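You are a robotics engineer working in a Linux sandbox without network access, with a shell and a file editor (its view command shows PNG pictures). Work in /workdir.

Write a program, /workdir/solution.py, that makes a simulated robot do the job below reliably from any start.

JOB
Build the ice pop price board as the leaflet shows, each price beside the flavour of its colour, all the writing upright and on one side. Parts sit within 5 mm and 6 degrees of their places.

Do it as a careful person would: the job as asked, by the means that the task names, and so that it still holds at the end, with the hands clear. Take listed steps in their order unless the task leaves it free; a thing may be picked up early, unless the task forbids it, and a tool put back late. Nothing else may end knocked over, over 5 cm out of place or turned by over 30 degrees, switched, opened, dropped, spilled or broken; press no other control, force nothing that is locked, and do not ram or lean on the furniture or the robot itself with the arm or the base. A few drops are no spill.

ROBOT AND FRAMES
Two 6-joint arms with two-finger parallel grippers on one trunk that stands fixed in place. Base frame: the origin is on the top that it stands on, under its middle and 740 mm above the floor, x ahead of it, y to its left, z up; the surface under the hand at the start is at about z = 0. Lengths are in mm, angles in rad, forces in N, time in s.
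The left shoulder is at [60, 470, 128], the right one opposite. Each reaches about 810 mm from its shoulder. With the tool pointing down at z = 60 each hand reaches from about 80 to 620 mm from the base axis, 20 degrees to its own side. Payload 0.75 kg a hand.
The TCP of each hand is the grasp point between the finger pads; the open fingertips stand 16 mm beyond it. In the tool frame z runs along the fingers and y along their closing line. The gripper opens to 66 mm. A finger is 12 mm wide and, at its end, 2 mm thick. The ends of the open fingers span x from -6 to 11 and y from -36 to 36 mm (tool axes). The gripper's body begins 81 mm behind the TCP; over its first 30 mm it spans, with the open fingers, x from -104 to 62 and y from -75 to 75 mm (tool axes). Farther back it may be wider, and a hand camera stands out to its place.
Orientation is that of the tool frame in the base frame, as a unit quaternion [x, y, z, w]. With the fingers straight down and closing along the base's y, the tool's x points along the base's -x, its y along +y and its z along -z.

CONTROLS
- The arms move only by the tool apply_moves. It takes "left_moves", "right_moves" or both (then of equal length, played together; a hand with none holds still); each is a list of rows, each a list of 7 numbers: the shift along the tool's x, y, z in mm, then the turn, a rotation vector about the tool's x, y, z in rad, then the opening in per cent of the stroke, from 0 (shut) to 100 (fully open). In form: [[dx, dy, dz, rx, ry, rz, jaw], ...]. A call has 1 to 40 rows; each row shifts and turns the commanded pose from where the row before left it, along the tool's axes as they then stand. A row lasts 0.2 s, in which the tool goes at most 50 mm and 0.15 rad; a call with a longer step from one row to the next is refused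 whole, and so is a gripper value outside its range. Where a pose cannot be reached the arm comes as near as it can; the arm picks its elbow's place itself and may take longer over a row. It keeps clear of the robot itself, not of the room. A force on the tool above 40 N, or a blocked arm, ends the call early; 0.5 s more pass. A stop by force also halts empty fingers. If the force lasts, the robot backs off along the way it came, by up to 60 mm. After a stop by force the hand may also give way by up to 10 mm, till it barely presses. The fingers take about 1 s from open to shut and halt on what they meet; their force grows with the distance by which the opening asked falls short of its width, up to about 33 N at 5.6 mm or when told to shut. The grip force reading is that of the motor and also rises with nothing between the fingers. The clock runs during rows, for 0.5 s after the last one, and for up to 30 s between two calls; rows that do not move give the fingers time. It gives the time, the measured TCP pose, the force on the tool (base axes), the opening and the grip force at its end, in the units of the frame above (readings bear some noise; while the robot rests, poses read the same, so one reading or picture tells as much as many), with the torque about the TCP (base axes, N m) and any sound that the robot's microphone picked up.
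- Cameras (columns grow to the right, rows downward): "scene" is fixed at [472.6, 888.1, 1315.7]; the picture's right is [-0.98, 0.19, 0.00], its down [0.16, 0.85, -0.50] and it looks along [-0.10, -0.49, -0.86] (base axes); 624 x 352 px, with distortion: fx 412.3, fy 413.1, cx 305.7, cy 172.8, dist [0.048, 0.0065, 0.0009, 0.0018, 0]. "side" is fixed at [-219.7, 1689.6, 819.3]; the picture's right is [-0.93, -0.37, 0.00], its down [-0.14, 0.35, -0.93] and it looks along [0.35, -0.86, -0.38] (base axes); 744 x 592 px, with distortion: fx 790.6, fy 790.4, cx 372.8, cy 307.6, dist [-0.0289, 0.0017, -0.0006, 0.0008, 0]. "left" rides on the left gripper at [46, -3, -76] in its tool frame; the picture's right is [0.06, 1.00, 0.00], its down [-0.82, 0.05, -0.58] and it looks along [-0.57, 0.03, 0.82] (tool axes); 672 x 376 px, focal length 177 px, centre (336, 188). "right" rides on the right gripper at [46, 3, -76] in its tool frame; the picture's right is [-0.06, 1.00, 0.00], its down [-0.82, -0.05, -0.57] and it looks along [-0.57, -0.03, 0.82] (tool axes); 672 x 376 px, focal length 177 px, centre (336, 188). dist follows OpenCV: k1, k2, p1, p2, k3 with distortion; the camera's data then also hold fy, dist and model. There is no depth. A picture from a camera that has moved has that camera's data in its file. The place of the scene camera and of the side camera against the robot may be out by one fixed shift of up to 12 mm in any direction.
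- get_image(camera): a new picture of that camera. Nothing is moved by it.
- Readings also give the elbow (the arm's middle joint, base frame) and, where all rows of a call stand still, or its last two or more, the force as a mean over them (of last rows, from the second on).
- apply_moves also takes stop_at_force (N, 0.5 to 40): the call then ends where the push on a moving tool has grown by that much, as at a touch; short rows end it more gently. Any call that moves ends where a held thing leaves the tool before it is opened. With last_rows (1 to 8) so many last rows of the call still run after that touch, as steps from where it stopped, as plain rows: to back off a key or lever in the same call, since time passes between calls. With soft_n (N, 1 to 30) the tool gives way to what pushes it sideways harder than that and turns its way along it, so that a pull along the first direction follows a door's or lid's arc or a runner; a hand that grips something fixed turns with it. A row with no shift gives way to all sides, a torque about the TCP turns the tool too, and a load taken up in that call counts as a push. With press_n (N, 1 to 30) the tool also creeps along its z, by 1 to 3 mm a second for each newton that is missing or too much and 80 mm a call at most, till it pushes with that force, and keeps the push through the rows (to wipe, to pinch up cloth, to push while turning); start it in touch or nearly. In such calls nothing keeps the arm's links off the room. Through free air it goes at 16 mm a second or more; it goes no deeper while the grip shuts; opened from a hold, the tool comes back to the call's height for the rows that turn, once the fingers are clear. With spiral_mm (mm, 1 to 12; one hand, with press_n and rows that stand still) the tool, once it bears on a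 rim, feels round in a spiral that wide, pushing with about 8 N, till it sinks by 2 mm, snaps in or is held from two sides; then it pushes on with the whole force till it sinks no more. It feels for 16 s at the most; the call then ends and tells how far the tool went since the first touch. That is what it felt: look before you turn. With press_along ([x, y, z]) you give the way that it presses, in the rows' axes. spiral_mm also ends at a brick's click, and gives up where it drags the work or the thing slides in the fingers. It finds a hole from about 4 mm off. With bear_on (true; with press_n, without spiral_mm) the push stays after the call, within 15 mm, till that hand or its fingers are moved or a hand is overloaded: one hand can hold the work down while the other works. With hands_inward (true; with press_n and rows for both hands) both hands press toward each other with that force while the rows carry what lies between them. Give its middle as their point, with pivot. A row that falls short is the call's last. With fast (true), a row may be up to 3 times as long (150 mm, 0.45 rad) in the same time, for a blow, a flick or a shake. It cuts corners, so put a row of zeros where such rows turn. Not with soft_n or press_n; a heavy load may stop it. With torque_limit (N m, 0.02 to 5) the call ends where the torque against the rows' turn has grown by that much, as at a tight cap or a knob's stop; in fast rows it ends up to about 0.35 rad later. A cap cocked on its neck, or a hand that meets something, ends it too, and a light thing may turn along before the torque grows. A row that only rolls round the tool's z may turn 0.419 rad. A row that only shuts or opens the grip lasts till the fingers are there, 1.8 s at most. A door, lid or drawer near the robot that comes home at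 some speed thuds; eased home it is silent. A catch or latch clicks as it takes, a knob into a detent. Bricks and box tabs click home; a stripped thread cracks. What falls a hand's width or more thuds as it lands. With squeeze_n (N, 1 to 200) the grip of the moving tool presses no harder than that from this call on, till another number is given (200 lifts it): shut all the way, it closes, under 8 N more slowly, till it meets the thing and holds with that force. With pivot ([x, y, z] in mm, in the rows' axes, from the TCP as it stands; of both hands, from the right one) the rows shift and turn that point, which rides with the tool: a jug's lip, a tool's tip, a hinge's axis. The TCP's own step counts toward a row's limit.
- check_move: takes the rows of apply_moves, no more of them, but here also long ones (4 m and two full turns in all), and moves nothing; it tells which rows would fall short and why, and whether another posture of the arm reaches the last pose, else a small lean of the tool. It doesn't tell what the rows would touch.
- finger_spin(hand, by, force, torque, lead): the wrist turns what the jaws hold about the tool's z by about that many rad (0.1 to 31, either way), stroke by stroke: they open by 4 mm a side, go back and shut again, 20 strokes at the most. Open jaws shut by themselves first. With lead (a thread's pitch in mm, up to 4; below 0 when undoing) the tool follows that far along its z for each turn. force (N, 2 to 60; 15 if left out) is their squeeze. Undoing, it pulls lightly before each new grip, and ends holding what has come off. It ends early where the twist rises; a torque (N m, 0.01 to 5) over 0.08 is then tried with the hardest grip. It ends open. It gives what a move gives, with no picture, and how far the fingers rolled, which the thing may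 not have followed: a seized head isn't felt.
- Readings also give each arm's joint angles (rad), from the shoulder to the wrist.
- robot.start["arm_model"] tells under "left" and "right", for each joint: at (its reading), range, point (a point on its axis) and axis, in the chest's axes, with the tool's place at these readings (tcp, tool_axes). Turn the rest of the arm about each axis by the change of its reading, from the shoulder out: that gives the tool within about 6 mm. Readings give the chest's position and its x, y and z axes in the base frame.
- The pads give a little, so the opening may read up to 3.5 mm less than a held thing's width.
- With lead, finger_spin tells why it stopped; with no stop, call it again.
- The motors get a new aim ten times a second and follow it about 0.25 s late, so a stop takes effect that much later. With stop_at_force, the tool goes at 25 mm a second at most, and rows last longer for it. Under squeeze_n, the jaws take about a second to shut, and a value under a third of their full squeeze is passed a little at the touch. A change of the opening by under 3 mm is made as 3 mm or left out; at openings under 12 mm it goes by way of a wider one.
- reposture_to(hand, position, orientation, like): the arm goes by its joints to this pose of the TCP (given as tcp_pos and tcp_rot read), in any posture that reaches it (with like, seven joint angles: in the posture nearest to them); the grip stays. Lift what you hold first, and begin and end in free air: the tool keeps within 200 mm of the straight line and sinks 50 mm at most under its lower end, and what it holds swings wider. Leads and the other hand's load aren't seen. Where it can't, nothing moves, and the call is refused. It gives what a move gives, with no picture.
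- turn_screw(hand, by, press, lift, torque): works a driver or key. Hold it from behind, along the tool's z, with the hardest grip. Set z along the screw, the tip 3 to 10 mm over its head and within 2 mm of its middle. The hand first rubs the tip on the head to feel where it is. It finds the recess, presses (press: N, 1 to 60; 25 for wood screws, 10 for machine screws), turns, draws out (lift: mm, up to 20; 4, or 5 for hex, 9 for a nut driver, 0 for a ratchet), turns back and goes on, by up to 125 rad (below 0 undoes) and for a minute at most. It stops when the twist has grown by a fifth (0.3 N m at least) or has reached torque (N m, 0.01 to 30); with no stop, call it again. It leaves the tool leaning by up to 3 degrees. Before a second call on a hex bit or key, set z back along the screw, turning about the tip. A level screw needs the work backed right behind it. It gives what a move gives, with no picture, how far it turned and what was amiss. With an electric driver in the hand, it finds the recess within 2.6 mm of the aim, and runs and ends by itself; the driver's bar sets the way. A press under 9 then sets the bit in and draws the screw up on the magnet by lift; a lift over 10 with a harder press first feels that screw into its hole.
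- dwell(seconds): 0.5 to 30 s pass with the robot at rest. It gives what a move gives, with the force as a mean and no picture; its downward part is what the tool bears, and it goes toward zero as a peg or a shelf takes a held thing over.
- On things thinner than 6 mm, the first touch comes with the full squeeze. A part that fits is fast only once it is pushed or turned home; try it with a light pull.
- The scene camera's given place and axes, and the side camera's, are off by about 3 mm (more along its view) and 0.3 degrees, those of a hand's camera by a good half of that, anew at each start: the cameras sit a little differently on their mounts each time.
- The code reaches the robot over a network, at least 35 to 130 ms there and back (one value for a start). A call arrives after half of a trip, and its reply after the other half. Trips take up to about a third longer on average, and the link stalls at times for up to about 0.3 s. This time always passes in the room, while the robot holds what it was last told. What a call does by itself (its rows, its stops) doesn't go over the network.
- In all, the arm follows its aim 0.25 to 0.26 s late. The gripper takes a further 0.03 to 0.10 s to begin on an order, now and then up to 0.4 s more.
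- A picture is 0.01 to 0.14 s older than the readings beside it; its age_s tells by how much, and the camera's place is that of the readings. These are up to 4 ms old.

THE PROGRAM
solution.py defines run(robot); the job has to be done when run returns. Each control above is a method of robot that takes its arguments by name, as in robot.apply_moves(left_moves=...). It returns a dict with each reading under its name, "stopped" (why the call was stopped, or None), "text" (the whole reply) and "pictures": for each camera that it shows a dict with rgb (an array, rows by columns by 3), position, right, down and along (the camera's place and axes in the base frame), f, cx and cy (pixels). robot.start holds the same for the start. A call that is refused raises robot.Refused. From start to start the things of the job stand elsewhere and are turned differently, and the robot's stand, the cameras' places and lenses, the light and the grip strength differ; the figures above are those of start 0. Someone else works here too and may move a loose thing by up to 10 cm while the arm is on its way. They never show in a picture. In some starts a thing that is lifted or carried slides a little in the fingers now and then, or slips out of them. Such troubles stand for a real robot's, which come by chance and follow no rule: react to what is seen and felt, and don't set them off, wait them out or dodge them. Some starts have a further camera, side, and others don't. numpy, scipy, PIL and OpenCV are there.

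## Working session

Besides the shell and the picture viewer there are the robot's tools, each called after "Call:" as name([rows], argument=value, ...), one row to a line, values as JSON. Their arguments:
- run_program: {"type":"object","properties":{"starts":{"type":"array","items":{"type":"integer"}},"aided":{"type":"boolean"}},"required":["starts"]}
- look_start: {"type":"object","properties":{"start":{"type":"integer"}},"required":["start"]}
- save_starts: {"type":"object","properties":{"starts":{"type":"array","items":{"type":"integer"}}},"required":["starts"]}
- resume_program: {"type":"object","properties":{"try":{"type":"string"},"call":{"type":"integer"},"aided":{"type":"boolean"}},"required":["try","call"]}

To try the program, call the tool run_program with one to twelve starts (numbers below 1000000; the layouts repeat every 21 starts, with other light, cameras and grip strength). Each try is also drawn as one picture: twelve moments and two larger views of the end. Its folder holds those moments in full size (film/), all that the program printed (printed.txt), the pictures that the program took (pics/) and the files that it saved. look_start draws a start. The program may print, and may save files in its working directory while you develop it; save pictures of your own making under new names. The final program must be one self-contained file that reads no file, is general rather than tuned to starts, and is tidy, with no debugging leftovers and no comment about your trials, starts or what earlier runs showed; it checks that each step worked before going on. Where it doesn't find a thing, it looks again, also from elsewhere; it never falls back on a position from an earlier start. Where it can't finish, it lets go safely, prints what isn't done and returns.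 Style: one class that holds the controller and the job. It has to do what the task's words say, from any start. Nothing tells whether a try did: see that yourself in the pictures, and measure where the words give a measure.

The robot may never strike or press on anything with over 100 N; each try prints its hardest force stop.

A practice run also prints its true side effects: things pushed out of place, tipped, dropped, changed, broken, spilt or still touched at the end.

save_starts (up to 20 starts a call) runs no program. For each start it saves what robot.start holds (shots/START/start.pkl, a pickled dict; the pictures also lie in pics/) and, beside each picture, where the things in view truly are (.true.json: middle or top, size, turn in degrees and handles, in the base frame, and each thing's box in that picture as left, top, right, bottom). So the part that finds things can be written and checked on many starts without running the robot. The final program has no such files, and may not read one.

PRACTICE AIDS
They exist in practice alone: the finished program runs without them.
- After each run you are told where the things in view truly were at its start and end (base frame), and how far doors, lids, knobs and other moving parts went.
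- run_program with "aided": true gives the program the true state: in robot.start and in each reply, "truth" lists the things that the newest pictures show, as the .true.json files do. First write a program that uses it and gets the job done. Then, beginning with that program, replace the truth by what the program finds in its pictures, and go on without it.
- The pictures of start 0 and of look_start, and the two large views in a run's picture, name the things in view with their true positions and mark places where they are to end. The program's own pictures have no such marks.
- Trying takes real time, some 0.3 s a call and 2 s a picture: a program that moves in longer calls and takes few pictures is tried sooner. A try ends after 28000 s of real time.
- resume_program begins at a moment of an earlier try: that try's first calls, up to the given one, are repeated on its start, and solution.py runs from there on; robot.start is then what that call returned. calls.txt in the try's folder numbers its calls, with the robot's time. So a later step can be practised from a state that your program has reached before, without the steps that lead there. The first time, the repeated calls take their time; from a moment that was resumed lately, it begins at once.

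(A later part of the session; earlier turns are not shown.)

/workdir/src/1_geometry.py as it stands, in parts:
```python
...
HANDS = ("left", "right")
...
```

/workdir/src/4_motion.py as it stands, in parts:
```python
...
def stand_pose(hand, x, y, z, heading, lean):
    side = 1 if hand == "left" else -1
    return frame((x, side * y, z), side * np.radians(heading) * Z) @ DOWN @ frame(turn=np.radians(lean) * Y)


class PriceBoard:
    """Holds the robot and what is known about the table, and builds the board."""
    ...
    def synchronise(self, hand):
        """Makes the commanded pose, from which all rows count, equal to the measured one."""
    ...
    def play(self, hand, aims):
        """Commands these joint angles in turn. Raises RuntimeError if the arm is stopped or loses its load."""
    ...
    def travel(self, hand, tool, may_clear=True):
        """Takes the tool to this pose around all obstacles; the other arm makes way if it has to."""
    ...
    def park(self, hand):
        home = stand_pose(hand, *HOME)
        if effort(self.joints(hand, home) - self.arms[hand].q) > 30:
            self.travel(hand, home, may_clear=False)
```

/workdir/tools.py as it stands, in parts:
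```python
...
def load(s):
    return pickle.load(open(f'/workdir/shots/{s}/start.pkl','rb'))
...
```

View /workdir/v/a.png

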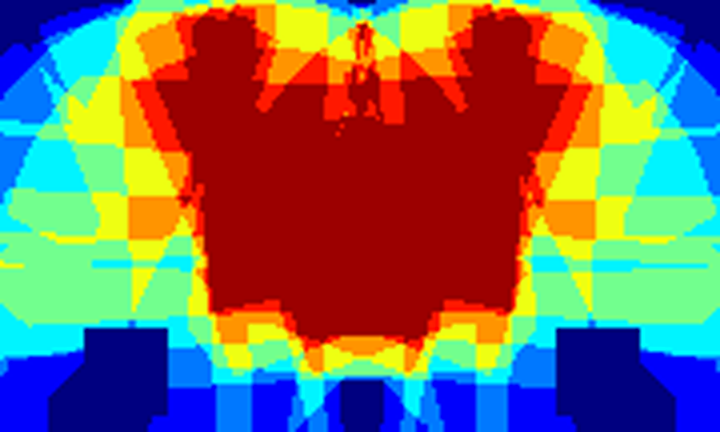

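Call:
run_program(starts=[0,2,3,5,6,7,9,10,11,12,16,19])

```text
start 0: the program ran to its end; ended at 103 s after 100 calls; force stops 0; side effects: none; picture: runs/005_start0/film.png
truly, at the start (base frame, mm): price board foot middle [321.0, 64.0, 20.0], turned -90.0 degrees; grooved post middle [486.0, 122.0, 110.0], turned -82.0 degrees; grooved post middle [496.0, 53.0, 110.0], turned -82.0 degrees; grooved post middle [506.0, -16.0, 110.0], turned -82.0 degrees; coconut slat middle [336.0, 335.0, 16.0], turned -84.0 degrees; white price tile middle [238.0, -347.0, 16.0], turned -115.0 degrees; strawberry slat middle [480.0, 329.0, 16.0], turned 74.0 degrees; pink price tile middle [74.0, -193.0, 16.0], turned 162.0 degrees; mango slat middle [46.0, 194.0, 16.0], turned 102.0 degrees; yellow price tile middle [395.0, -281.0, 16.0], turned 60.0 degrees; chocolate slat middle [407.0, 383.0, 16.0], turned 86.0 degrees; brown price tile middle [529.0, -168.0, 16.0], turned -41.0 degrees; lime slat middle [173.0, 257.0, 16.0], turned -137.0 degrees; green price tile middle [154.0, -251.0, 16.0], turned 20.0 degrees; headboard middle [328.0, -143.0, 39.0], turned 180.0 degrees; post block middle [496.0, 53.0, 19.0], turned -82.0 degrees
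truly, at the end (base frame, mm): price board foot middle [321.0, 64.0, 20.0], turned -90.0 degrees; grooved post middle [486.0, 122.0, 110.0], turned -82.0 degrees; grooved post middle [496.0, 53.0, 110.0], turned -82.0 degrees; grooved post middle [506.0, -16.0, 110.0], turned -82.0 degrees; coconut slat middle [336.0, 335.0, 16.0], turned -84.0 degrees; white price tile middle [238.0, -347.0, 16.0], turned -115.0 degrees; strawberry slat middle [480.0, 329.0, 16.0], turned 74.0 degrees; pink price tile middle [74.0, -193.0, 16.0], turned 162.0 degrees; mango slat middle [46.0, 194.0, 16.0], turned 102.0 degrees; yellow price tile middle [395.0, -281.0, 16.0], turned 60.0 degrees; chocolate slat middle [407.0, 383.0, 16.0], turned 86.0 degrees; brown price tile middle [529.0, -168.0, 16.0], turned -41.0 degrees; lime slat middle [173.0, 257.0, 16.0], turned -137.0 degrees; green price tile middle [154.0, -251.0, 16.0], turned 20.0 degrees; headboard middle [328.0, -143.0, 39.0], turned 180.0 degrees

start 2: the program ran to its end; ended at 100 s after 100 calls; force stops 0; side effects: none; picture: runs/005_start2/film.png
truly, at the start (base frame, mm): price board foot middle [328.0, 35.0, 20.0], turned -82.0 degrees; grooved post middle [551.0, 51.0, 110.0], turned -119.0 degrees; grooved post middle [517.0, -10.0, 110.0], turned -119.0 degrees; grooved post middle [484.0, -71.0, 110.0], turned -119.0 degrees; coconut slat middle [340.0, 442.0, 16.0], turned -87.0 degrees; white price tile middle [424.0, -238.0, 16.0], turned -118.0 degrees; strawberry slat middle [526.0, 290.0, 16.0], turned -97.0 degrees; pink price tile middle [158.0, -113.0, 16.0], turned 122.0 degrees; mango slat middle [87.0, 165.0, 16.0], turned 87.0 degrees; yellow price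 tile middle [524.0, -264.0, 16.0], turned -28.0 degrees; chocolate slat middle [447.0, 333.0, 16.0], turned -82.0 degrees; brown price tile middle [57.0, -241.0, 16.0], turned 97.0 degrees; lime slat middle [217.0, 306.0, 16.0], turned -116.0 degrees; green price tile middle [305.0, -215.0, 16.0], turned -162.0 degrees; headboard middle [338.0, -422.0, 39.0], turned -11.0 degrees; post block middle [517.0, -10.0, 19.0], turned -119.0 degrees
truly, at the end (base frame, mm): price board foot middle [328.0, 35.0, 20.0], turned -82.0 degrees; grooved post middle [551.0, 51.0, 110.0], turned -119.0 degrees; grooved post middle [517.0, -10.0, 110.0], turned -119.0 degrees; grooved post middle [484.0, -71.0, 110.0], turned -119.0 degrees; coconut slat middle [340.0, 442.0, 16.0], turned -87.0 degrees; white price tile middle [424.0, -238.0, 16.0], turned -118.0 degrees; strawberry slat middle [526.0, 290.0, 16.0], turned -97.0 degrees; pink price tile middle [158.0, -113.0, 16.0], turned 122.0 degrees; mango slat middle [87.0, 165.0, 16.0], turned 87.0 degrees; yellow price tile middle [524.0, -264.0, 16.0], turned -28.0 degrees; chocolate slat middle [447.0, 333.0, 16.0], turned -82.0 degrees; brown price tile middle [57.0, -241.0, 16.0], turned 97.0 degrees; lime slat middle [217.0, 306.0, 16.0], turned -116.0 degrees; green price tile middle [305.0, -215.0, 16.0], turned -162.0 degrees; headboard middle [338.0, -422.0, 39.0], turned -11.0 degrees

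start 3: the program ran to its end; ended at 96 s after 100 calls; force stops 0; side effects: none; picture: runs/005_start3/film.png
truly, at the start (base frame, mm): price board foot middle [337.0, -34.0, 20.0], turned 82.0 degrees; grooved post middle [489.0, -36.0, 110.0], turned -91.0 degrees; grooved post middle [488.0, -106.0, 110.0], turned -91.0 degrees; grooved post middle [486.0, -176.0, 110.0], turned -91.0 degrees; coconut slat middle [327.0, 267.0, 16.0], turned -69.0 degrees; white price tile middle [101.0, -248.0, 16.0], turned 5.0 degrees; strawberry slat middle [483.0, 141.0, 16.0], turned -95.0 degrees; pink price tile middle [190.0, -52.0, 16.0], turned 61.0 degrees; mango slat middle [161.0, 62.0, 16.0], turned 39.0 degrees; yellow price tile middle [67.0, -82.0, 16.0], turned -30.0 degrees; chocolate slat middle [410.0, 277.0, 16.0], turned -95.0 degrees; brown price tile middle [236.0, -338.0, 16.0], turned -116.0 degrees; lime slat middle [145.0, 261.0, 16.0], turned -135.0 degrees; green price tile middle [423.0, -276.0, 16.0], turned 63.0 degrees; headboard middle [632.0, -315.0, 39.0], turned 156.0 degrees; post block middle [488.0, -106.0, 19.0], turned -91.0 degrees
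truly, at the end (base frame, mm): price board foot middle [337.0, -34.0, 20.0], turned 82.0 degrees; grooved post middle [489.0, -36.0, 110.0], turned -91.0 degrees; grooved post middle [488.0, -106.0, 110.0], turned -91.0 degrees; grooved post middle [486.0, -176.0, 110.0], turned -91.0 degrees; coconut slat middle [327.0, 267.0, 16.0], turned -69.0 degrees; white price tile middle [101.0, -248.0, 16.0], turned 5.0 degrees; strawberry slat middle [483.0, 141.0, 16.0], turned -95.0 degrees; pink price tile middle [190.0, -52.0, 16.0], turned 61.0 degrees; mango slat middle [161.0, 62.0, 16.0], turned 39.0 degrees; yellow price tile middle [67.0, -82.0, 16.0], turned -30.0 degrees; chocolate slat middle [410.0, 277.0, 16.0], turned -95.0 degrees; brown price tile middle [236.0, -338.0, 16.0], turned -116.0 degrees; lime slat middle [145.0, 261.0, 16.0], turned -135.0 degrees; green price tile middle [423.0, -276.0, 16.0], turned 63.0 degrees; headboard middle [632.0, -315.0, 39.0], turned 156.0 degrees

start 5: the program ran to its end; ended at 98 s after 100 calls; force stops 0; side effects: none; picture: runs/005_start5/film.png
truly, at the start (base frame, mm): price board foot middle [334.0, -68.0, 20.0], turned -85.0 degrees; grooved post middle [462.0, -70.0, 110.0], turned -90.0 degrees; grooved post middle [463.0, -140.0, 110.0], turned -90.0 degrees; grooved post middle [463.0, -210.0, 110.0], turned -90.0 degrees; coconut slat middle [294.0, 226.0, 16.0], turned -123.0 degrees; white price tile middle [397.0, -431.0, 16.0], turned -93.0 degrees; strawberry slat middle [484.0, 192.0, 16.0], turned -73.0 degrees; pink price tile middle [202.0, -518.0, 16.0], turned 89.0 degrees; mango slat middle [173.0, 291.0, 16.0], turned 89.0 degrees; yellow price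 tile middle [204.0, -115.0, 16.0], turned 127.0 degrees; chocolate slat middle [395.0, 208.0, 16.0], turned -99.0 degrees; brown price tile middle [113.0, -189.0, 16.0], turned -60.0 degrees; lime slat middle [193.0, 69.0, 16.0], turned -74.0 degrees; green price tile middle [402.0, -305.0, 16.0], turned -55.0 degrees; headboard middle [561.0, -178.0, 39.0], turned -102.0 degrees; post block middle [463.0, -140.0, 19.0], turned -90.0 degrees
truly, at the end (base frame, mm): price board foot middle [334.0, -68.0, 20.0], turned -85.0 degrees; grooved post middle [462.0, -70.0, 110.0], turned -90.0 degrees; grooved post middle [463.0, -140.0, 110.0], turned -90.0 degrees; grooved post middle [463.0, -210.0, 110.0], turned -90.0 degrees; coconut slat middle [294.0, 226.0, 16.0], turned -123.0 degrees; white price tile middle [397.0, -431.0, 16.0], turned -93.0 degrees; strawberry slat middle [484.0, 192.0, 16.0], turned -73.0 degrees; pink price tile middle [202.0, -518.0, 16.0], turned 89.0 degrees; mango slat middle [173.0, 291.0, 16.0], turned 89.0 degrees; yellow price tile middle [204.0, -115.0, 16.0], turned 127.0 degrees; chocolate slat middle [395.0, 208.0, 16.0], turned -99.0 degrees; brown price tile middle [113.0, -189.0, 16.0], turned -60.0 degrees; lime slat middle [193.0, 69.0, 16.0], turned -74.0 degrees; green price tile middle [402.0, -305.0, 16.0], turned -55.0 degrees; headboard middle [561.0, -178.0, 39.0], turned -102.0 degrees

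start 6: the program ran to its end; ended at 97 s after 100 calls; force stops 0; side effects: none; picture: runs/005_start6/film.png
truly, at the start (base frame, mm): price board foot middle [334.0, -64.0, 20.0], turned -90.0 degrees; grooved post middle [508.0, 20.0, 110.0], turned -75.0 degrees; grooved post middle [526.0, -48.0, 110.0], turned -75.0 degrees; grooved post middle [544.0, -115.0, 110.0], turned -75.0 degrees; coconut slat middle [520.0, 388.0, 16.0], turned 79.0 degrees; white price tile middle [345.0, -539.0, 16.0], turned 122.0 degrees; strawberry slat middle [500.0, 195.0, 16.0], turned 134.0 degrees; pink price tile middle [538.0, -305.0, 16.0], turned 55.0 degrees; mango slat middle [235.0, 364.0, 16.0], turned 80.0 degrees; yellow price tile middle [455.0, -261.0, 16.0], turned -100.0 degrees; chocolate slat middle [384.0, 373.0, 16.0], turned -61.0 degrees; brown price tile middle [138.0, -343.0, 16.0], turned 22.0 degrees; lime slat middle [136.0, 55.0, 16.0], turned -3.0 degrees; green price tile middle [218.0, -252.0, 16.0], turned -17.0 degrees; headboard middle [398.0, -421.0, 39.0], turned -6.0 degrees; post block middle [526.0, -48.0, 19.0], turned -75.0 degrees
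truly, at the end (base frame, mm): price board foot middle [334.0, -64.0, 20.0], turned -90.0 degrees; grooved post middle [508.0, 20.0, 110.0], turned -75.0 degrees; grooved post middle [526.0, -48.0, 110.0], turned -75.0 degrees; grooved post middle [544.0, -115.0, 110.0], turned -75.0 degrees; coconut slat middle [520.0, 388.0, 16.0], turned 79.0 degrees; white price tile middle [345.0, -539.0, 16.0], turned 122.0 degrees; strawberry slat middle [500.0, 195.0, 16.0], turned 134.0 degrees; pink price tile middle [538.0, -305.0, 16.0], turned 55.0 degrees; mango slat middle [235.0, 364.0, 16.0], turned 80.0 degrees; yellow price tile middle [455.0, -261.0, 16.0], turned -100.0 degrees; chocolate slat middle [384.0, 373.0, 16.0], turned -61.0 degrees; brown price tile middle [138.0, -343.0, 16.0], turned 22.0 degrees; lime slat middle [136.0, 55.0, 16.0], turned -3.0 degrees; green price tile middle [218.0, -252.0, 16.0], turned -17.0 degrees; headboard middle [398.0, -421.0, 39.0], turned -6.0 degrees

start 7: the program ran to its end; ended at 97 s after 100 calls; force stops 0; side effects: none; picture: runs/005_start7/film.png
truly, at the start (base frame, mm): price board foot middle [264.0, -2.0, 20.0], turned 96.0 degrees; grooved post middle [525.0, 33.0, 110.0], turned -113.0 degrees; grooved post middle [498.0, -31.0, 110.0], turned -113.0 degrees; grooved post middle [472.0, -96.0, 110.0], turned -113.0 degrees; coconut slat middle [335.0, 393.0, 16.0], turned -90.0 degrees; white price tile middle [385.0, -122.0, 16.0], turned -94.0 degrees; strawberry slat middle [475.0, 377.0, 16.0], turned -98.0 degrees; pink price tile middle [56.0, -175.0, 16.0], turned 86.0 degrees; mango slat middle [59.0, 142.0, 16.0], turned -41.0 degrees; yellow price tile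 middle [381.0, -23.0, 16.0], turned 95.0 degrees; chocolate slat middle [400.0, 364.0, 16.0], turned -111.0 degrees; brown price tile middle [71.0, -67.0, 16.0], turned 75.0 degrees; lime slat middle [263.0, 367.0, 16.0], turned -101.0 degrees; green price tile middle [576.0, -203.0, 16.0], turned 82.0 degrees; headboard middle [393.0, -355.0, 39.0], turned -8.0 degrees; yellow enamel tin middle [718.0, -530.0, 38.0], turned -90.0 degrees
truly, at the end (base frame, mm): price board foot middle [264.0, -2.0, 20.0], turned 96.0 degrees; grooved post middle [525.0, 33.0, 110.0], turned -113.0 degrees; grooved post middle [498.0, -31.0, 110.0], turned -113.0 degrees; grooved post middle [472.0, -96.0, 110.0], turned -113.0 degrees; coconut slat middle [335.0, 393.0, 16.0], turned -90.0 degrees; white price tile middle [385.0, -122.0, 16.0], turned -94.0 degrees; strawberry slat middle [475.0, 377.0, 16.0], turned -98.0 degrees; pink price tile middle [56.0, -175.0, 16.0], turned 86.0 degrees; mango slat middle [59.0, 142.0, 16.0], turned -41.0 degrees; yellow price tile middle [381.0, -23.0, 16.0], turned 95.0 degrees; chocolate slat middle [400.0, 364.0, 16.0], turned -111.0 degrees; brown price tile middle [71.0, -67.0, 16.0], turned 75.0 degrees; lime slat middle [263.0, 367.0, 16.0], turned -101.0 degrees; green price tile middle [576.0, -203.0, 16.0], turned 82.0 degrees; headboard middle [393.0, -355.0, 39.0], turned -8.0 degrees

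start 9: the program ran to its end; ended at 103 s after 100 calls; force stops 0; side effects: none; picture: runs/005_start9/film.png
truly, at the start (base frame, mm): price board foot middle [286.0, 74.0, 20.0], turned -83.0 degrees; grooved post middle [418.0, 185.0, 110.0], turned -90.0 degrees; grooved post middle [418.0, 115.0, 110.0], turned -90.0 degrees; grooved post middle [418.0, 45.0, 110.0], turned -90.0 degrees; coconut slat middle [318.0, 387.0, 16.0], turned -90.0 degrees; white price tile middle [-1.0, -142.0, 16.0], turned -114.0 degrees; strawberry slat middle [412.0, 318.0, 16.0], turned -92.0 degrees; pink price tile middle [62.0, -288.0, 16.0], turned 58.0 degrees; mango slat middle [183.0, 349.0, 16.0], turned -111.0 degrees; yellow price tile middle [395.0, -140.0, 16.0], turned 160.0 degrees; chocolate slat middle [524.0, -2.0, 16.0], turned -125.0 degrees; brown price tile middle [116.0, -52.0, 16.0], turned 69.0 degrees; lime slat middle [277.0, 378.0, 16.0], turned -95.0 degrees; green price tile middle [150.0, -129.0, 16.0], turned -163.0 degrees; headboard middle [353.0, -286.0, 39.0], turned 19.0 degrees; post block middle [418.0, 115.0, 19.0], turned -90.0 degrees
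truly, at the end (base frame, mm): price board foot middle [286.0, 74.0, 20.0], turned -83.0 degrees; grooved post middle [418.0, 185.0, 110.0], turned -90.0 degrees; grooved post middle [418.0, 115.0, 110.0], turned -90.0 degrees; grooved post middle [418.0, 45.0, 110.0], turned -90.0 degrees; coconut slat middle [318.0, 387.0, 16.0], turned -90.0 degrees; white price tile middle [-1.0, -142.0, 16.0], turned -114.0 degrees; strawberry slat middle [412.0, 318.0, 16.0], turned -92.0 degrees; pink price tile middle [62.0, -288.0, 16.0], turned 58.0 degrees; mango slat middle [183.0, 349.0, 16.0], turned -111.0 degrees; yellow price tile middle [395.0, -140.0, 16.0], turned 160.0 degrees; chocolate slat middle [524.0, -2.0, 16.0], turned -125.0 degrees; brown price tile middle [116.0, -52.0, 16.0], turned 69.0 degrees; lime slat middle [277.0, 378.0, 16.0], turned -95.0 degrees; green price tile middle [150.0, -129.0, 16.0], turned -163.0 degrees; headboard middle [353.0, -286.0, 39.0], turned 19.0 degrees; price board leaflet middle [593.0, 481.0, 133.0], turned -88.0 degrees

start 10: the program ran to its end; ended at 101 s after 100 calls; force stops 0; side effects: none; picture: runs/005_start10/film.png
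truly, at the start (base frame, mm): price board foot middle [201.0, 6.0, 20.0], turned -106.0 degrees; grooved post middle [406.0, 132.0, 110.0], turned -95.0 degrees; grooved post middle [400.0, 62.0, 110.0], turned -95.0 degrees; grooved post middle [393.0, -7.0, 110.0], turned -95.0 degrees; coconut slat middle [300.0, 389.0, 16.0], turned 93.0 degrees; white price tile middle [-25.0, -164.0, 16.0], turned 118.0 degrees; strawberry slat middle [491.0, 284.0, 16.0], turned 110.0 degrees; pink price tile middle [299.0, -429.0, 16.0], turned -24.0 degrees; mango slat middle [161.0, 313.0, 16.0], turned -176.0 degrees; yellow price tile middle [341.0, -315.0, 16.0], turned 179.0 degrees; chocolate slat middle [377.0, 277.0, 16.0], turned -88.0 degrees; brown price tile middle [149.0, -285.0, 16.0], turned 12.0 degrees; lime slat middle [185.0, 245.0, 16.0], turned -162.0 degrees; green price tile middle [386.0, -139.0, 16.0], turned 179.0 degrees; headboard middle [600.0, -140.0, 39.0], turned 158.0 degrees; post block middle [400.0, 62.0, 19.0], turned -95.0 degrees
truly, at the end (base frame, mm): price board foot middle [201.0, 6.0, 20.0], turned -106.0 degrees; grooved post middle [406.0, 132.0, 110.0], turned -95.0 degrees; grooved post middle [400.0, 62.0, 110.0], turned -95.0 degrees; grooved post middle [393.0, -7.0, 110.0], turned -95.0 degrees; coconut slat middle [300.0, 389.0, 16.0], turned 93.0 degrees; white price tile middle [-25.0, -164.0, 16.0], turned 118.0 degrees; strawberry slat middle [491.0, 284.0, 16.0], turned 110.0 degrees; pink price tile middle [299.0, -429.0, 16.0], turned -24.0 degrees; mango slat middle [161.0, 313.0, 16.0], turned -176.0 degrees; yellow price tile middle [341.0, -315.0, 16.0], turned 179.0 degrees; chocolate slat middle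 [377.0, 277.0, 16.0], turned -88.0 degrees; brown price tile middle [149.0, -285.0, 16.0], turned 12.0 degrees; lime slat middle [185.0, 245.0, 16.0], turned -162.0 degrees; green price tile middle [386.0, -139.0, 16.0], turned 179.0 degrees; headboard middle [600.0, -140.0, 39.0], turned 158.0 degrees

start 11: the program ran to its end; ended at 105 s after 100 calls; force stops 0; side effects: none; picture: runs/005_start11/film.png
truly, at the start (base frame, mm): price board foot middle [167.0, -151.0, 20.0], turned 8.0 degrees; grooved post middle [428.0, 40.0, 110.0], turned -90.0 degrees; grooved post middle [428.0, -30.0, 110.0], turned -90.0 degrees; grooved post middle [428.0, -100.0, 110.0], turned -90.0 degrees; coconut slat middle [390.0, 342.0, 16.0], turned -107.0 degrees; white price tile middle [252.0, -298.0, 16.0], turned -57.0 degrees; strawberry slat middle [434.0, 212.0, 16.0], turned 172.0 degrees; pink price tile middle [308.0, -410.0, 16.0], turned -46.0 degrees; mango slat middle [93.0, 119.0, 16.0], turned -8.0 degrees; yellow price tile middle [426.0, -261.0, 16.0], turned 161.0 degrees; chocolate slat middle [422.0, 131.0, 16.0], turned -180.0 degrees; brown price tile middle [-10.0, -324.0, 16.0], turned 81.0 degrees; lime slat middle [263.0, 118.0, 16.0], turned -95.0 degrees; green price tile middle [438.0, -191.0, 16.0], turned -164.0 degrees; headboard middle [531.0, -94.0, 39.0], turned 92.0 degrees; post block middle [428.0, -30.0, 19.0], turned -90.0 degrees
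truly, at the end (base frame, mm): price board foot middle [167.0, -151.0, 20.0], turned 8.0 degrees; grooved post middle [428.0, 40.0, 110.0], turned -90.0 degrees; grooved post middle [428.0, -30.0, 110.0], turned -90.0 degrees; grooved post middle [428.0, -100.0, 110.0], turned -90.0 degrees; coconut slat middle [390.0, 342.0, 16.0], turned -107.0 degrees; white price tile middle [252.0, -298.0, 16.0], turned -57.0 degrees; strawberry slat middle [434.0, 212.0, 16.0], turned 172.0 degrees; pink price tile middle [308.0, -410.0, 16.0], turned -46.0 degrees; mango slat middle [93.0, 119.0, 16.0], turned -8.0 degrees; yellow price tile middle [426.0, -261.0, 16.0], turned 161.0 degrees; chocolate slat middle [422.0, 131.0, 16.0], turned -180.0 degrees; brown price tile middle [-10.0, -324.0, 16.0], turned 81.0 degrees; lime slat middle [263.0, 118.0, 16.0], turned -95.0 degrees; green price tile middle [438.0, -191.0, 16.0], turned -164.0 degrees; headboard middle [531.0, -94.0, 39.0], turned 92.0 degrees

start 12: the program ran to its end; ended at 98 s after 100 calls; force stops 0; side effects: none; picture: runs/005_start12/film.png
truly, at the start (base frame, mm): price board foot middle [354.0, -144.0, 20.0], turned 90.0 degrees; grooved post middle [505.0, -8.0, 110.0], turned -91.0 degrees; grooved post middle [503.0, -78.0, 110.0], turned -91.0 degrees; grooved post middle [501.0, -148.0, 110.0], turned -91.0 degrees; coconut slat middle [346.0, 265.0, 16.0], turned -123.0 degrees; white price tile middle [300.0, -379.0, 16.0], turned -68.0 degrees; strawberry slat middle [457.0, 99.0, 16.0], turned 179.0 degrees; pink price tile middle [511.0, -296.0, 16.0], turned -12.0 degrees; mango slat middle [228.0, 135.0, 16.0], turned -67.0 degrees; yellow price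 tile middle [249.0, -448.0, 16.0], turned -94.0 degrees; chocolate slat middle [441.0, 51.0, 16.0], turned 178.0 degrees; brown price tile middle [199.0, -312.0, 16.0], turned 15.0 degrees; lime slat middle [106.0, 24.0, 16.0], turned -73.0 degrees; green price tile middle [528.0, -224.0, 16.0], turned -178.0 degrees; headboard middle [405.0, -490.0, 39.0], turned -94.0 degrees; price board leaflet middle [622.0, 349.0, 133.0], turned -100.0 degrees
truly, at the end (base frame, mm): price board foot middle [354.0, -144.0, 20.0], turned 90.0 degrees; grooved post middle [505.0, -8.0, 110.0], turned -91.0 degrees; grooved post middle [503.0, -78.0, 110.0], turned -91.0 degrees; grooved post middle [501.0, -148.0, 110.0], turned -91.0 degrees; coconut slat middle [346.0, 265.0, 16.0], turned -123.0 degrees; white price tile middle [300.0, -379.0, 16.0], turned -68.0 degrees; strawberry slat middle [457.0, 99.0, 16.0], turned 179.0 degrees; pink price tile middle [511.0, -296.0, 16.0], turned -12.0 degrees; mango slat middle [228.0, 135.0, 16.0], turned -67.0 degrees; yellow price tile middle [249.0, -448.0, 16.0], turned -94.0 degrees; chocolate slat middle [441.0, 51.0, 16.0], turned 178.0 degrees; brown price tile middle [199.0, -312.0, 16.0], turned 15.0 degrees; lime slat middle [106.0, 24.0, 16.0], turned -73.0 degrees; green price tile middle [528.0, -224.0, 16.0], turned -178.0 degrees; headboard middle [405.0, -490.0, 39.0], turned -94.0 degrees; price board leaflet middle [622.0, 349.0, 133.0], turned -100.0 degrees

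start 16: the program ran to its end; ended at 98 s after 100 calls; force stops 0; side effects: none; picture: runs/005_start16/film.png
truly, at the start (base frame, mm): price board foot middle [303.0, -130.0, 20.0], turned -90.0 degrees; grooved post middle [465.0, -79.0, 110.0], turned -71.0 degrees; grooved post middle [488.0, -145.0, 110.0], turned -71.0 degrees; grooved post middle [511.0, -211.0, 110.0], turned -71.0 degrees; coconut slat middle [340.0, 195.0, 16.0], turned -97.0 degrees; white price tile middle [166.0, -608.0, 16.0], turned -128.0 degrees; strawberry slat middle [509.0, 138.0, 16.0], turned 113.0 degrees; pink price tile middle [110.0, -154.0, 16.0], turned -86.0 degrees; mango slat middle [142.0, 145.0, 16.0], turned -67.0 degrees; yellow price tile middle [674.0, -276.0, 16.0], turned -22.0 degrees; chocolate slat middle [420.0, 74.0, 16.0], turned -87.0 degrees; brown price tile middle [268.0, -416.0, 16.0], turned -118.0 degrees; lime slat middle [264.0, 208.0, 16.0], turned -100.0 degrees; green price tile middle [330.0, -513.0, 16.0], turned 82.0 degrees; headboard middle [404.0, -589.0, 39.0], turned 91.0 degrees; post block middle [488.0, -145.0, 19.0], turned -71.0 degrees
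truly, at the end (base frame, mm): price board foot middle [303.0, -130.0, 20.0], turned -90.0 degrees; grooved post middle [465.0, -79.0, 110.0], turned -71.0 degrees; grooved post middle [488.0, -145.0, 110.0], turned -71.0 degrees; grooved post middle [511.0, -211.0, 110.0], turned -71.0 degrees; coconut slat middle [340.0, 195.0, 16.0], turned -97.0 degrees; white price tile middle [166.0, -608.0, 16.0], turned -128.0 degrees; strawberry slat middle [509.0, 138.0, 16.0], turned 113.0 degrees; pink price tile middle [110.0, -154.0, 16.0], turned -86.0 degrees; mango slat middle [142.0, 145.0, 16.0], turned -67.0 degrees; yellow price tile middle [674.0, -276.0, 16.0], turned -22.0 degrees; chocolate slat middle [420.0, 74.0, 16.0], turned -87.0 degrees; brown price tile middle [268.0, -416.0, 16.0], turned -118.0 degrees; lime slat middle [264.0, 208.0, 16.0], turned -100.0 degrees; green price tile middle [330.0, -513.0, 16.0], turned 82.0 degrees; headboard middle [404.0, -589.0, 39.0], turned 91.0 degrees

start 19: the program ran to its end; ended at 98 s after 100 calls; force stops 0; side effects: none; picture: runs/005_start19/film.png
truly, at the start (base frame, mm): price board foot middle [268.0, -63.0, 20.0], turned 56.0 degrees; grooved post middle [475.0, 77.0, 110.0], turned -90.0 degrees; grooved post middle [475.0, 7.0, 110.0], turned -90.0 degrees; grooved post middle [474.0, -63.0, 110.0], turned -90.0 degrees; coconut slat middle [338.0, 250.0, 16.0], turned -97.0 degrees; white price tile middle [219.0, -291.0, 16.0], turned -81.0 degrees; strawberry slat middle [496.0, 348.0, 16.0], turned -95.0 degrees; pink price tile middle [39.0, -308.0, 16.0], turned -161.0 degrees; mango slat middle [155.0, 252.0, 16.0], turned 131.0 degrees; yellow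 price tile middle [288.0, -334.0, 16.0], turned 103.0 degrees; chocolate slat middle [413.0, 282.0, 16.0], turned 98.0 degrees; brown price tile middle [450.0, -298.0, 16.0], turned -120.0 degrees; lime slat middle [252.0, 258.0, 16.0], turned -95.0 degrees; green price tile middle [442.0, -420.0, 16.0], turned -148.0 degrees; headboard middle [557.0, -68.0, 39.0], turned 85.0 degrees; post block middle [475.0, 7.0, 19.0], turned -90.0 degrees
truly, at the end (base frame, mm): price board foot middle [268.0, -63.0, 20.0], turned 56.0 degrees; grooved post middle [475.0, 77.0, 110.0], turned -90.0 degrees; grooved post middle [475.0, 7.0, 110.0], turned -90.0 degrees; grooved post middle [474.0, -63.0, 110.0], turned -90.0 degrees; coconut slat middle [338.0, 250.0, 16.0], turned -97.0 degrees; white price tile middle [219.0, -291.0, 16.0], turned -81.0 degrees; strawberry slat middle [496.0, 348.0, 16.0], turned -95.0 degrees; pink price tile middle [39.0, -308.0, 16.0], turned -161.0 degrees; mango slat middle [155.0, 252.0, 16.0], turned 131.0 degrees; yellow price tile middle [288.0, -334.0, 16.0], turned 103.0 degrees; chocolate slat middle [413.0, 282.0, 16.0], turned 98.0 degrees; brown price tile middle [450.0, -298.0, 16.0], turned -120.0 degrees; lime slat middle [252.0, 258.0, 16.0], turned -95.0 degrees; green price tile middle [442.0, -420.0, 16.0], turned -148.0 degrees; headboard middle [557.0, -68.0, 39.0], turned 85.0 degrees
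```

```bash
cd /workdir; ls runs/005_start0 runs/005_start0/film | head -30; head -c 600 runs/005_start0/log.txt; echo; tail -c 300 runs/005_start0/log.txt; cat > t1.py <<'E'
import pickle,glob,numpy as np
np.set_printoptions(precision=2,suppress=True,linewidth=200)
R={}
for f in glob.glob('runs/005_*/log.pkl'):
    for n,(h,i,k,e,lag) in enumerate(pickle.load(open(f,'rb'))['log']): R.setdefault(n%10,[]).append(e*[1,1,1,1e3,1e3,1e3])
for k,v in R.items(): v=np.array(v);print(k,'rms',np.sqrt((v**2).mean(0)),'max',abs(v).max(0))
for h,i,k,e,lag in pickle.load(open('runs/005_start0/log.pkl','rb'))['log'][:10]: print(k,e*[1,1,1,1e3,1e3,1e3],(lag*1e3).round(1).ravel())
E
python t1.py
```

```text
runs/005_start0:
calls.txt
film
film.png
log.pkl
pics
printed.txt
solution.py

runs/005_start0/film:
00_0s.png
01_12s.png
02_18s.png
03_29s.png
04_39s.png
05_47s.png
06_60s.png
07_66s.png
08_77s.png
09_88s.png
10_95s.png
11_103s.png

0 rms [1.59 1.5  3.67 8.2  8.13 3.73] max [ 3.69  3.7   8.6  17.74 19.27 10.2 ]
1 rms [1.22 1.84 1.35 5.58 4.95 3.65] max [ 3.5   6.3   4.2  15.99 11.85  9.8 ]
2 rms [1.26 1.12 1.4  5.04 4.95 4.78] max [ 3.95  2.4   5.5  12.69 14.61 13.29]
3 rms [0.86 0.96 0.9  4.15 3.03 4.14] max [ 3.2   2.5   2.7  10.96  7.91 12.29]
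4 rms [0.91 0.87 1.13 4.37 4.33 3.61] max [ 3.7   3.1   3.5  14.84 12.66  8.99]
5 rms [1.1  1.07 1.12 4.25 3.72 3.84] max [ 3.2   3.3   2.6  12.31 12.69 12.85]
6 rms [0.87 0.75 1.03 3.51 3.29 4.11] max [ 2.03  2.15  3.2  12.    9.71  9.72]
7 rms [0.95 0.82 0.95 3.77 3.39 3.74] max [ 2.96  2.48  3.33 12.03  9.41  8.6 ]
8 rms [0.88 0.83 1.03 3.35 3.39 3.96] max [ 2.64  2.06  3.2   9.02  9.56 12.64]
9 rms [0.73 0.57 0.81 3.11 3.07 3.86] max [ 2.3   1.67  3.04  7.67 10.04  9.62]
0 [  1.3    3.4    4.8  -15.72  11.55   6.52] [ -7.5  -8.4 -26.8  -6.   -4.2 -15.5  -1.9  10.5   6.5   4.   -4.6   2.7]
1 [-0.2  -3.1   0.8   1.72  1.07 -3.51] [ -3.3  -8.4 -20.   -4.   -2.7  -7.3  -1.9   2.9   6.5   4.   -4.6   2.7]
2 [ 0.2  -1.6   4.6  -9.82  6.11  4.52] [ -3.3 -16.3 -20.   -4.   -2.7  -7.3   2.5   2.9   0.5   2.   -2.1   2.1]
3 [-0.2  -1.5  -1.7   4.41  2.55  1.27] [ -3.3 -21.2  -8.    1.   -2.7  -7.7   2.2   2.9   0.5   2.   -7.5   2.1]
4 [-0.1   0.   -2.5   3.22 -0.27 -2.5 ] [ -4.6 -21.9  -8.    1.   -8.9  -5.9   2.2   2.9  10.    4.   -7.5   2.1]
(0, 0, -12) [-0.8   1.3   1.5  -4.31 -2.72 -3.01] [ -4.6 -20.3  -8.    1.   -4.8  -5.9   2.2   2.9   2.9  -1.   -7.5   2.7]
(1.5, 0, 0) [-1.    0.3   2.3  -2.36 -0.51  5.6 ] [ -4.6 -20.3 -14.8  -1.   -4.8  -5.9   0.6   2.    2.9  -1.   -1.3  -4.8]
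(0, -1.5, 0) [-1.6   0.3   0.1  -1.61 -1.18  4.59] [ -7.4 -20.3 -11.1  -3.   -4.8 -13.7   0.6  -1.2   2.9  -1.   -2.1  -4.8]
(0, 0, -8) [ 0.1  -0.5  -0.3   0.91  3.14 -2.46] [ -7.9 -22.5 -11.1  -0.   -7.8 -11.2   0.6  -1.2   6.6  -1.   -2.1  -4.8]
(0, 0, -8) [ 0.9  -0.7  -0.1   3.16  1.17 -1.55] [ -7.9 -21.2 -11.1  -0.   -6.2 -11.2   0.6  -1.2   5.4   2.   -2.1  -1.3]head: cannot open 'runs/005_start0/log.txt' for reading: No such file or directory
tail: cannot open 'runs/005_start0/log.txt' for reading: No such file or directory
```

```bash
cd /workdir && cat > src/steps.py <<'E'
    def check_loads(self, stopped): pass

import pickle, time
def run(robot):
    b = PriceBoard(robot); log = []
    for h in HANDS: b.synchronise(h)
    b.park('right'); h = 'left'; a = b.arms[h]
    b.travel(h, stand_pose(h, 300, 100, 255, -90, -5))
    def step(d, tag, rows=1, hold=0):
        aims = list(np.linspace(a.aim, a.aim + d, rows + 1)[1:]); b.play(h, np.array(aims + aims[-1:] * hold)); log.append((tag, a.aim.copy(), a.q.copy()))
    one = np.ones(6) / 1000
    for i in range(3): step(0 * one, 'rest')
    for s in (1, -1, 1):
        for i in range(16): step(2 * s * one, 'ramp')
    for s in (-1, 1):
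        for i in range(6): step(6 * s * one, 'six'); step(0 * one, 'rest')
    for i in range(6): step(40 * (-1) ** (i + 1) * one, 'fast')
    for i in range(6): step(40 * (-1) ** (i + 1) * one, 'slow', 8)
    for j in range(6):
        for s in (-1, -1, 1, 1): step(15 * s * np.eye(6)[j] / 1000, 'j%d' % j)
    pickle.dump(log, open('log.pkl', 'wb'))
E
cat src/1_geometry.py src/2_parts.py src/4_motion.py src/steps.py > solution.py; head -c 900 runs/005_start0/calls.txt
```

```text
1 0.8 s reposture_to
2 1.7 s reposture_to
3 4.0 s apply_moves
4 6.6 s apply_moves
5 8.6 s apply_moves
6 8.7 s get_image
7 9.6 s apply_moves
8 10.4 s apply_moves
9 11.4 s apply_moves
10 12.2 s apply_moves
11 13.4 s apply_moves
12 14.3 s apply_moves
13 15.1 s apply_moves
14 15.9 s apply_moves
15 16.7 s apply_moves
16 18.1 s apply_moves
17 18.3 s get_image
18 20.1 s apply_moves
19 20.2 s get_image
20 21.8 s apply_moves
21 21.9 s get_image
22 22.8 s apply_moves
23 23.6 s apply_moves
24 24.4 s apply_moves
25 25.2 s apply_moves
26 26.0 s apply_moves
27 26.8 s apply_moves
28 27.7 s apply_moves
29 28.6 s apply_moves
30 29.4 s apply_moves
31 32.6 s apply_moves
32 32.7 s get_image
33 34.3 s apply_moves
34 34.4 s get_image
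35 36.1 s apply_moves
36 36.2 s get_image
37 37.0 s apply_moves
38 37.8 s apply_moves
39 38.6 s apply_moves
40 39.4 s apply_moves
41 40.2 s apply_moves
42 41.1 s apply_moves
43 4
```

Call:
run_program(starts=[0])

```text
start 0: the program ran to its end; ended at 109 s after 115 calls; force stops 0; side effects: none; picture: runs/006_start0/film.png
truly, at the start (base frame, mm): price board foot middle [321.0, 64.0, 20.0], turned -90.0 degrees; grooved post middle [486.0, 122.0, 110.0], turned -82.0 degrees; grooved post middle [496.0, 53.0, 110.0], turned -82.0 degrees; grooved post middle [506.0, -16.0, 110.0], turned -82.0 degrees; coconut slat middle [336.0, 335.0, 16.0], turned -84.0 degrees; white price tile middle [238.0, -347.0, 16.0], turned -115.0 degrees; strawberry slat middle [480.0, 329.0, 16.0], turned 74.0 degrees; pink price tile middle [74.0, -193.0, 16.0], turned 162.0 degrees; mango slat middle [46.0, 194.0, 16.0], turned 102.0 degrees; yellow price tile middle [395.0, -281.0, 16.0], turned 60.0 degrees; chocolate slat middle [407.0, 383.0, 16.0], turned 86.0 degrees; brown price tile middle [529.0, -168.0, 16.0], turned -41.0 degrees; lime slat middle [173.0, 257.0, 16.0], turned -137.0 degrees; green price tile middle [154.0, -251.0, 16.0], turned 20.0 degrees; headboard middle [328.0, -143.0, 39.0], turned 180.0 degrees; post block middle [496.0, 53.0, 19.0], turned -82.0 degrees
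truly, at the end (base frame, mm): price board foot middle [321.0, 64.0, 20.0], turned -90.0 degrees; grooved post middle [486.0, 122.0, 110.0], turned -82.0 degrees; grooved post middle [496.0, 53.0, 110.0], turned -82.0 degrees; grooved post middle [506.0, -16.0, 110.0], turned -82.0 degrees; coconut slat middle [336.0, 335.0, 16.0], turned -84.0 degrees; white price tile middle [238.0, -347.0, 16.0], turned -115.0 degrees; strawberry slat middle [480.0, 329.0, 16.0], turned 74.0 degrees; pink price tile middle [74.0, -193.0, 16.0], turned 162.0 degrees; mango slat middle [46.0, 194.0, 16.0], turned 102.0 degrees; yellow price tile middle [395.0, -281.0, 16.0], turned 60.0 degrees; chocolate slat middle [407.0, 383.0, 16.0], turned 86.0 degrees; brown price tile middle [529.0, -168.0, 16.0], turned -41.0 degrees; lime slat middle [173.0, 257.0, 16.0], turned -137.0 degrees; green price tile middle [154.0, -251.0, 16.0], turned 20.0 degrees; headboard middle [328.0, -143.0, 39.0], turned 180.0 degrees; post block middle [496.0, 53.0, 19.0], turned -82.0 degrees
```

```bash
cd /workdir && cat > t1.py <<'E'
import pickle,glob,numpy as np
L=pickle.load(open(sorted(glob.glob('runs/*_start0/log.pkl'))[-1],'rb'));q0=L[0][2]
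for t,a,q in L: print('%-4s'%t,'aim',' '.join('%3.0f'%v for v in (a-q0)*1e3),' q',' '.join('%5.1f'%v for v in (q-q0)*1e3))
E
python t1.py
```

```text
rest aim  -4  -5  -8  -4  -8   7  q   0.0   0.0   0.0   0.0   0.0   0.0
rest aim  -4  -5  -8  -4  -8   7  q   0.0   0.0   0.0   0.0   0.0   0.0
rest aim  -4  -5  -8  -4  -8   7  q   0.0   0.0   0.0   0.0   0.0   0.0
ramp aim  -2  -3  -6  -2  -6   9  q   0.4   5.1  -3.4  -1.0   0.3   5.5
ramp aim   0  -1  -4  -0  -4  11  q   0.7   8.0  -5.5  -1.0  -3.5   9.8
ramp aim   2   1  -2   2  -2  13  q   2.4   8.4  -3.3  -1.0  -0.1  10.5
ramp aim   4   3   0   4   0  15  q   3.3  12.6  -4.6   4.0  12.0  11.3
ramp aim   6   5   2   6   2  17  q   2.9  12.8  -3.9   6.0  12.1  10.9
ramp aim   8   7   4   8   4  19  q   6.6  14.6  -3.0   6.0  12.3  15.5
ramp aim  10   9   6  10   6  21  q   6.8  12.4   3.1  11.0  10.5  15.9
ramp aim  12  11   8  12   8  23  q   7.1  11.6  10.9  11.0   6.5  17.2
ramp aim  14  13  10  14  10  25  q   9.6  16.3   7.9  16.0  12.8  19.6
ramp aim  16  15  12  16  12  27  q  11.3  21.5  12.6  16.0  17.9  21.3
ramp aim  18  17  14  18  14  29  q  16.2  22.1  12.4  16.0  16.5  24.2
ramp aim  20  19  16  20  16  31  q  16.9  23.1  14.4  21.0  19.4  26.9
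ramp aim  22  21  18  22  18  33  q  16.8  22.4  20.3  21.0  17.4  26.8
ramp aim  24  23  20  24  20  35  q  17.8  25.3  18.3  27.0  23.4  27.7
ramp aim  26  25  22  26  22  37  q  22.5  28.8  23.0  27.0  28.2  30.5
ramp aim  28  27  24  28  24  39  q  23.9  28.5  25.4  27.0  25.0  31.9
ramp aim  26  25  22  26  22  37  q  23.9  27.9  26.4  27.0  25.7  32.0
ramp aim  24  23  20  24  20  35  q  23.8  29.5  24.5  27.0  20.9  31.9
ramp aim  22  21  18  22  18  33  q  24.4  28.8  25.3  27.0  25.9  32.4
ramp aim  20  19  16  20  16  31  q  24.7  29.0  24.8  21.0  25.2  32.7
ramp aim  18  17  14  18  14  29  q  22.5  30.0  22.5  21.0  22.4  30.5
ramp aim  16  15  12  16  12  27  q  19.5  29.9  22.8  21.0  22.4  30.5
ramp aim  14  13  10  14  10  25  q  18.7  29.6  17.1  16.0  18.3  28.7
ramp aim  12  11   8  12   8  23  q  17.8  29.0  17.7  13.0  12.3  27.8
ramp aim  10   9   6  10   6  21  q  15.6  29.5  13.6  13.0  16.8  23.6
ramp aim   8   7   4   8   4  19  q  12.4  26.5  16.1  13.0   6.5  23.5
ramp aim   6   5   2   6   2  17  q  11.9  27.6  13.5   9.0   7.9  22.9
ramp aim   4   3   0   4   0  15  q   6.1  27.2   8.2   9.0   6.6  16.2
ramp aim   2   1  -2   2  -2  13  q   6.5  27.8   4.5   9.0   7.6  16.5
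ramp aim   0  -1  -4  -0  -4  11  q   3.8  23.6   2.3   6.0   2.1  16.8
ramp aim  -2  -3  -6  -2  -6   9  q   1.1  22.6  -5.5   4.0   5.9  13.2
ramp aim  -4  -5  -8  -4  -8   7  q   1.5  23.4  -7.5  -3.0   6.1  13.6
ramp aim  -2  -3  -6  -2  -6   9  q   1.4  23.9  -8.1  -3.0   6.4  15.4
ramp aim   0  -1  -4  -0  -4  11  q   0.8  21.8  -4.7  -1.0  -1.0  14.9
ramp aim   2   1  -2   2  -2  13  q   0.7  22.3  -6.4   4.0   4.0  12.7
ramp aim   4   3   0   4   0  15  q  -0.1  22.4  -6.9   4.1   7.4  12.0
ramp aim   6   5   2   6   2  17  q   1.4  22.4  -7.5   9.0  12.1  13.4
ramp aim   8   7   4   8   4  19  q   2.9  21.4  -2.0   9.0   8.6  15.0
ramp aim  10   9   6  10   6  21  q   6.4  24.3  -5.4   9.0  18.1  18.4
ramp aim  12  11   8  12   8  23  q   8.2  22.4   3.7  14.0  13.9  20.3
ramp aim  14  13  10  14  10  25  q  10.8  21.8   4.9  14.0  17.3  22.8
ramp aim  16  15  12  16  12  27  q  15.1  22.7   4.2  14.0  19.2  27.1
ramp aim  18  17  14  18  14  29  q  14.5  22.7   4.4  20.0  21.9  26.5
ramp aim  20  19  16  20  16  31  q  16.8  25.6  10.3  20.0  26.1  26.8
ramp aim  22  21  18  22  18  33  q  20.5  24.5  13.6  20.0  24.0  30.6
ramp aim  24  23  20  24  20  35  q  20.6  24.8  14.6  25.0  24.6  30.7
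ramp aim  26  25  22  26  22  37  q  22.3  30.5  15.5  25.0  31.0  30.3
ramp aim  28  27  24  28  24  39  q  26.1  30.6  20.3  28.0  30.1  35.1
six  aim  22  21  18  22  18  33  q  25.7  32.0  20.1  25.0  30.0  34.7
rest aim  22  21  18  22  18  33  q  25.6  32.3  19.6  25.0  30.1  34.6
six  aim  16  15  12  16  12  27  q  20.6  33.2  18.6  20.0  27.2  30.6
rest aim  16  15  12  16  12  27  q  20.6  33.2  18.6  20.0  27.2  30.6
six  aim  10   9   6  10   6  21  q  14.8  31.9  11.4  14.0  18.7  24.8
rest aim  10   9   6  10   6  21  q  14.7  32.8  10.1  14.0  19.1  24.7
six  aim   4   3   0   4   0  15  q  10.4  31.3   1.9   4.0  12.8  20.4
rest aim   4   3   0   4   0  15  q   9.6  30.5   1.0   4.0  12.4  17.6
six  aim  -2  -3  -6  -2  -6   9  q   3.8  27.9  -7.6  -0.0  11.7  13.8
rest aim  -2  -3  -6  -2  -6   9  q   3.8  24.4  -7.4  -3.0   7.9  13.8
six  aim  -8  -9 -12  -8 -12   3  q  -1.7  20.9 -17.8  -8.0   6.9   7.1
rest aim  -8  -9 -12  -8 -12   3  q  -3.4  17.6 -15.1  -7.0   1.5   6.6
six  aim  -2  -3  -6  -2  -6   9  q  -3.2  17.6  -9.3  -3.0   0.8   6.8
rest aim  -2  -3  -6  -2  -6   9  q  -2.9  17.8  -9.8  -3.0   5.0   7.1
six  aim   4   3   0   4   0  15  q   0.6  17.9  -3.3   2.0   8.4  10.6
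rest aim   4   3   0   4   0  15  q   0.6  17.9  -2.9   2.0   8.0  10.6
six  aim  10   9   6  10   6  21  q   7.0  17.5  -2.3   7.0  18.8  17.0
rest aim  10   9   6  10   6  21  q   7.5  17.8  -2.8   7.0  20.0  17.5
six  aim  16  15  12  16  12  27  q  13.0  18.8   3.8  16.0  20.4  25.0
rest aim  16  15  12  16  12  27  q  13.3  18.7   4.6  18.0  22.8  25.3
six  aim  22  21  18  22  18  33  q  17.7  21.1  11.4  23.0  25.5  27.7
rest aim  22  21  18  22  18  33  q  17.9  20.7  12.3  23.0  25.0  27.9
six  aim  28  27  24  28  24  39  q  24.4  27.7  17.8  28.0  31.4  34.4
rest aim  28  27  24  28  24  39  q  25.1  27.4  20.1  28.0  32.6  35.2
fast aim -12 -13 -16 -12 -16  -1  q  -4.0  11.2 -12.3 -12.0   5.0  15.0
fast aim  28  27  24  28  24  39  q  30.9  27.1  14.8  25.0  33.1  38.9
fast aim -12 -13 -16 -12 -16  -1  q  -6.5  13.8 -18.2 -10.0   7.4   9.6
fast aim  28  27  24  28  24  39  q  29.6  36.8   3.0  25.0  37.1  37.6
fast aim -12 -13 -16 -12 -16  -1  q -11.4  16.1 -16.3  -7.0   2.2   7.5
fast aim  28  27  24  28  24  39  q  29.8  28.2  12.2  23.0  36.6  36.8
slow aim -12 -13 -16 -12 -16  -1  q  -4.1  12.8  -7.8 -10.0  -7.0   6.1
slow aim  28  27  24  28  24  39  q  24.2  33.3  11.0  27.0  33.7  36.2
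slow aim -12 -13 -16 -12 -16  -1  q  -6.5  12.8 -10.1  -8.0  -6.6   3.5
slow aim  28  27  24  28  24  39  q  26.6  28.8  19.9  25.0  30.2  38.6
slow aim -12 -13 -16 -12 -16  -1  q  -6.3  17.7 -14.0  -8.0  -4.6   3.7
slow aim  28  27  24  28  24  39  q  27.7  31.7  17.0  25.0  26.3  39.7
j0   aim  13  27  24  28  24  39  q  17.9  31.9  17.6  30.0  29.4  39.9
j0   aim  -2  27  24  28  24  39  q   3.2  32.6  23.5  30.0  30.9  39.2
j0   aim  13  27  24  28  24  39  q   7.7  36.6  23.9  29.9  35.5  38.7
j0   aim  28  27  24  28  24  39  q  25.6  35.5  25.0  30.0  31.5  39.7
j1   aim  28  12  24  28  24  39  q  25.7  35.1  25.5  30.0  28.4  39.7
j1   aim  28  -3  24  28  24  39  q  25.4  26.0  24.8  30.0  32.2  39.4
j1   aim  28  12  24  28  24  39  q  27.2  25.8  24.6  30.0  27.6  43.3
j1   aim  28  27  24  28  24  39  q  26.4  33.0  23.2  30.0  31.7  42.5
j2   aim  28  27   9  28  24  39  q  26.9  38.8   9.6  30.0  35.6  42.9
j2   aim  28  27  -6  28  24  39  q  27.0  37.7  -7.1  30.0  36.5  43.0
j2   aim  28  27   9  28  24  39  q  27.1  38.9  -8.6  30.0  38.7  43.1
j2   aim  28  27  24  28  24  39  q  26.9  38.1  14.3  29.9  34.5  40.8
j3   aim  28  27  24  13  24  39  q  28.5  36.9  17.9  13.0  32.3  42.6
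j3   aim  28  27  24  -2  24  39  q  28.9  38.4  16.1  -3.0  33.6  42.9
j3   aim  28  27  24  13  24  39  q  28.3  38.7  16.1  14.0  31.2  42.3
j3   aim  28  27  24  28  24  39  q  27.5  38.5  16.2  27.0  34.3  41.5
j4   aim  28  27  24  28   9  39  q  27.9  38.2  17.0  32.0  16.9  41.9
j4   aim  28  27  24  28  -6  39  q  27.8  39.9  19.0  30.0   4.1  41.8
j4   aim  28  27  24  28   9  39  q  28.3  41.4  21.0  30.0  12.7  42.3
j4   aim  28  27  24  28  24  39  q  28.2  39.8  23.6  30.0  24.6  42.2
j5   aim  28  27  24  28  24  24  q  28.1  40.8  22.1  30.0  27.1  31.1
j5   aim  28  27  24  28  24   9  q  28.3  39.5  25.1  30.0  22.5  21.3
j5   aim  28  27  24  28  24  24  q  29.0  41.3  21.9  25.0  32.8  22.0
j5   aim  28  27  24  28  24  39  q  29.0  39.9  24.0  25.0  32.1  38.1
```

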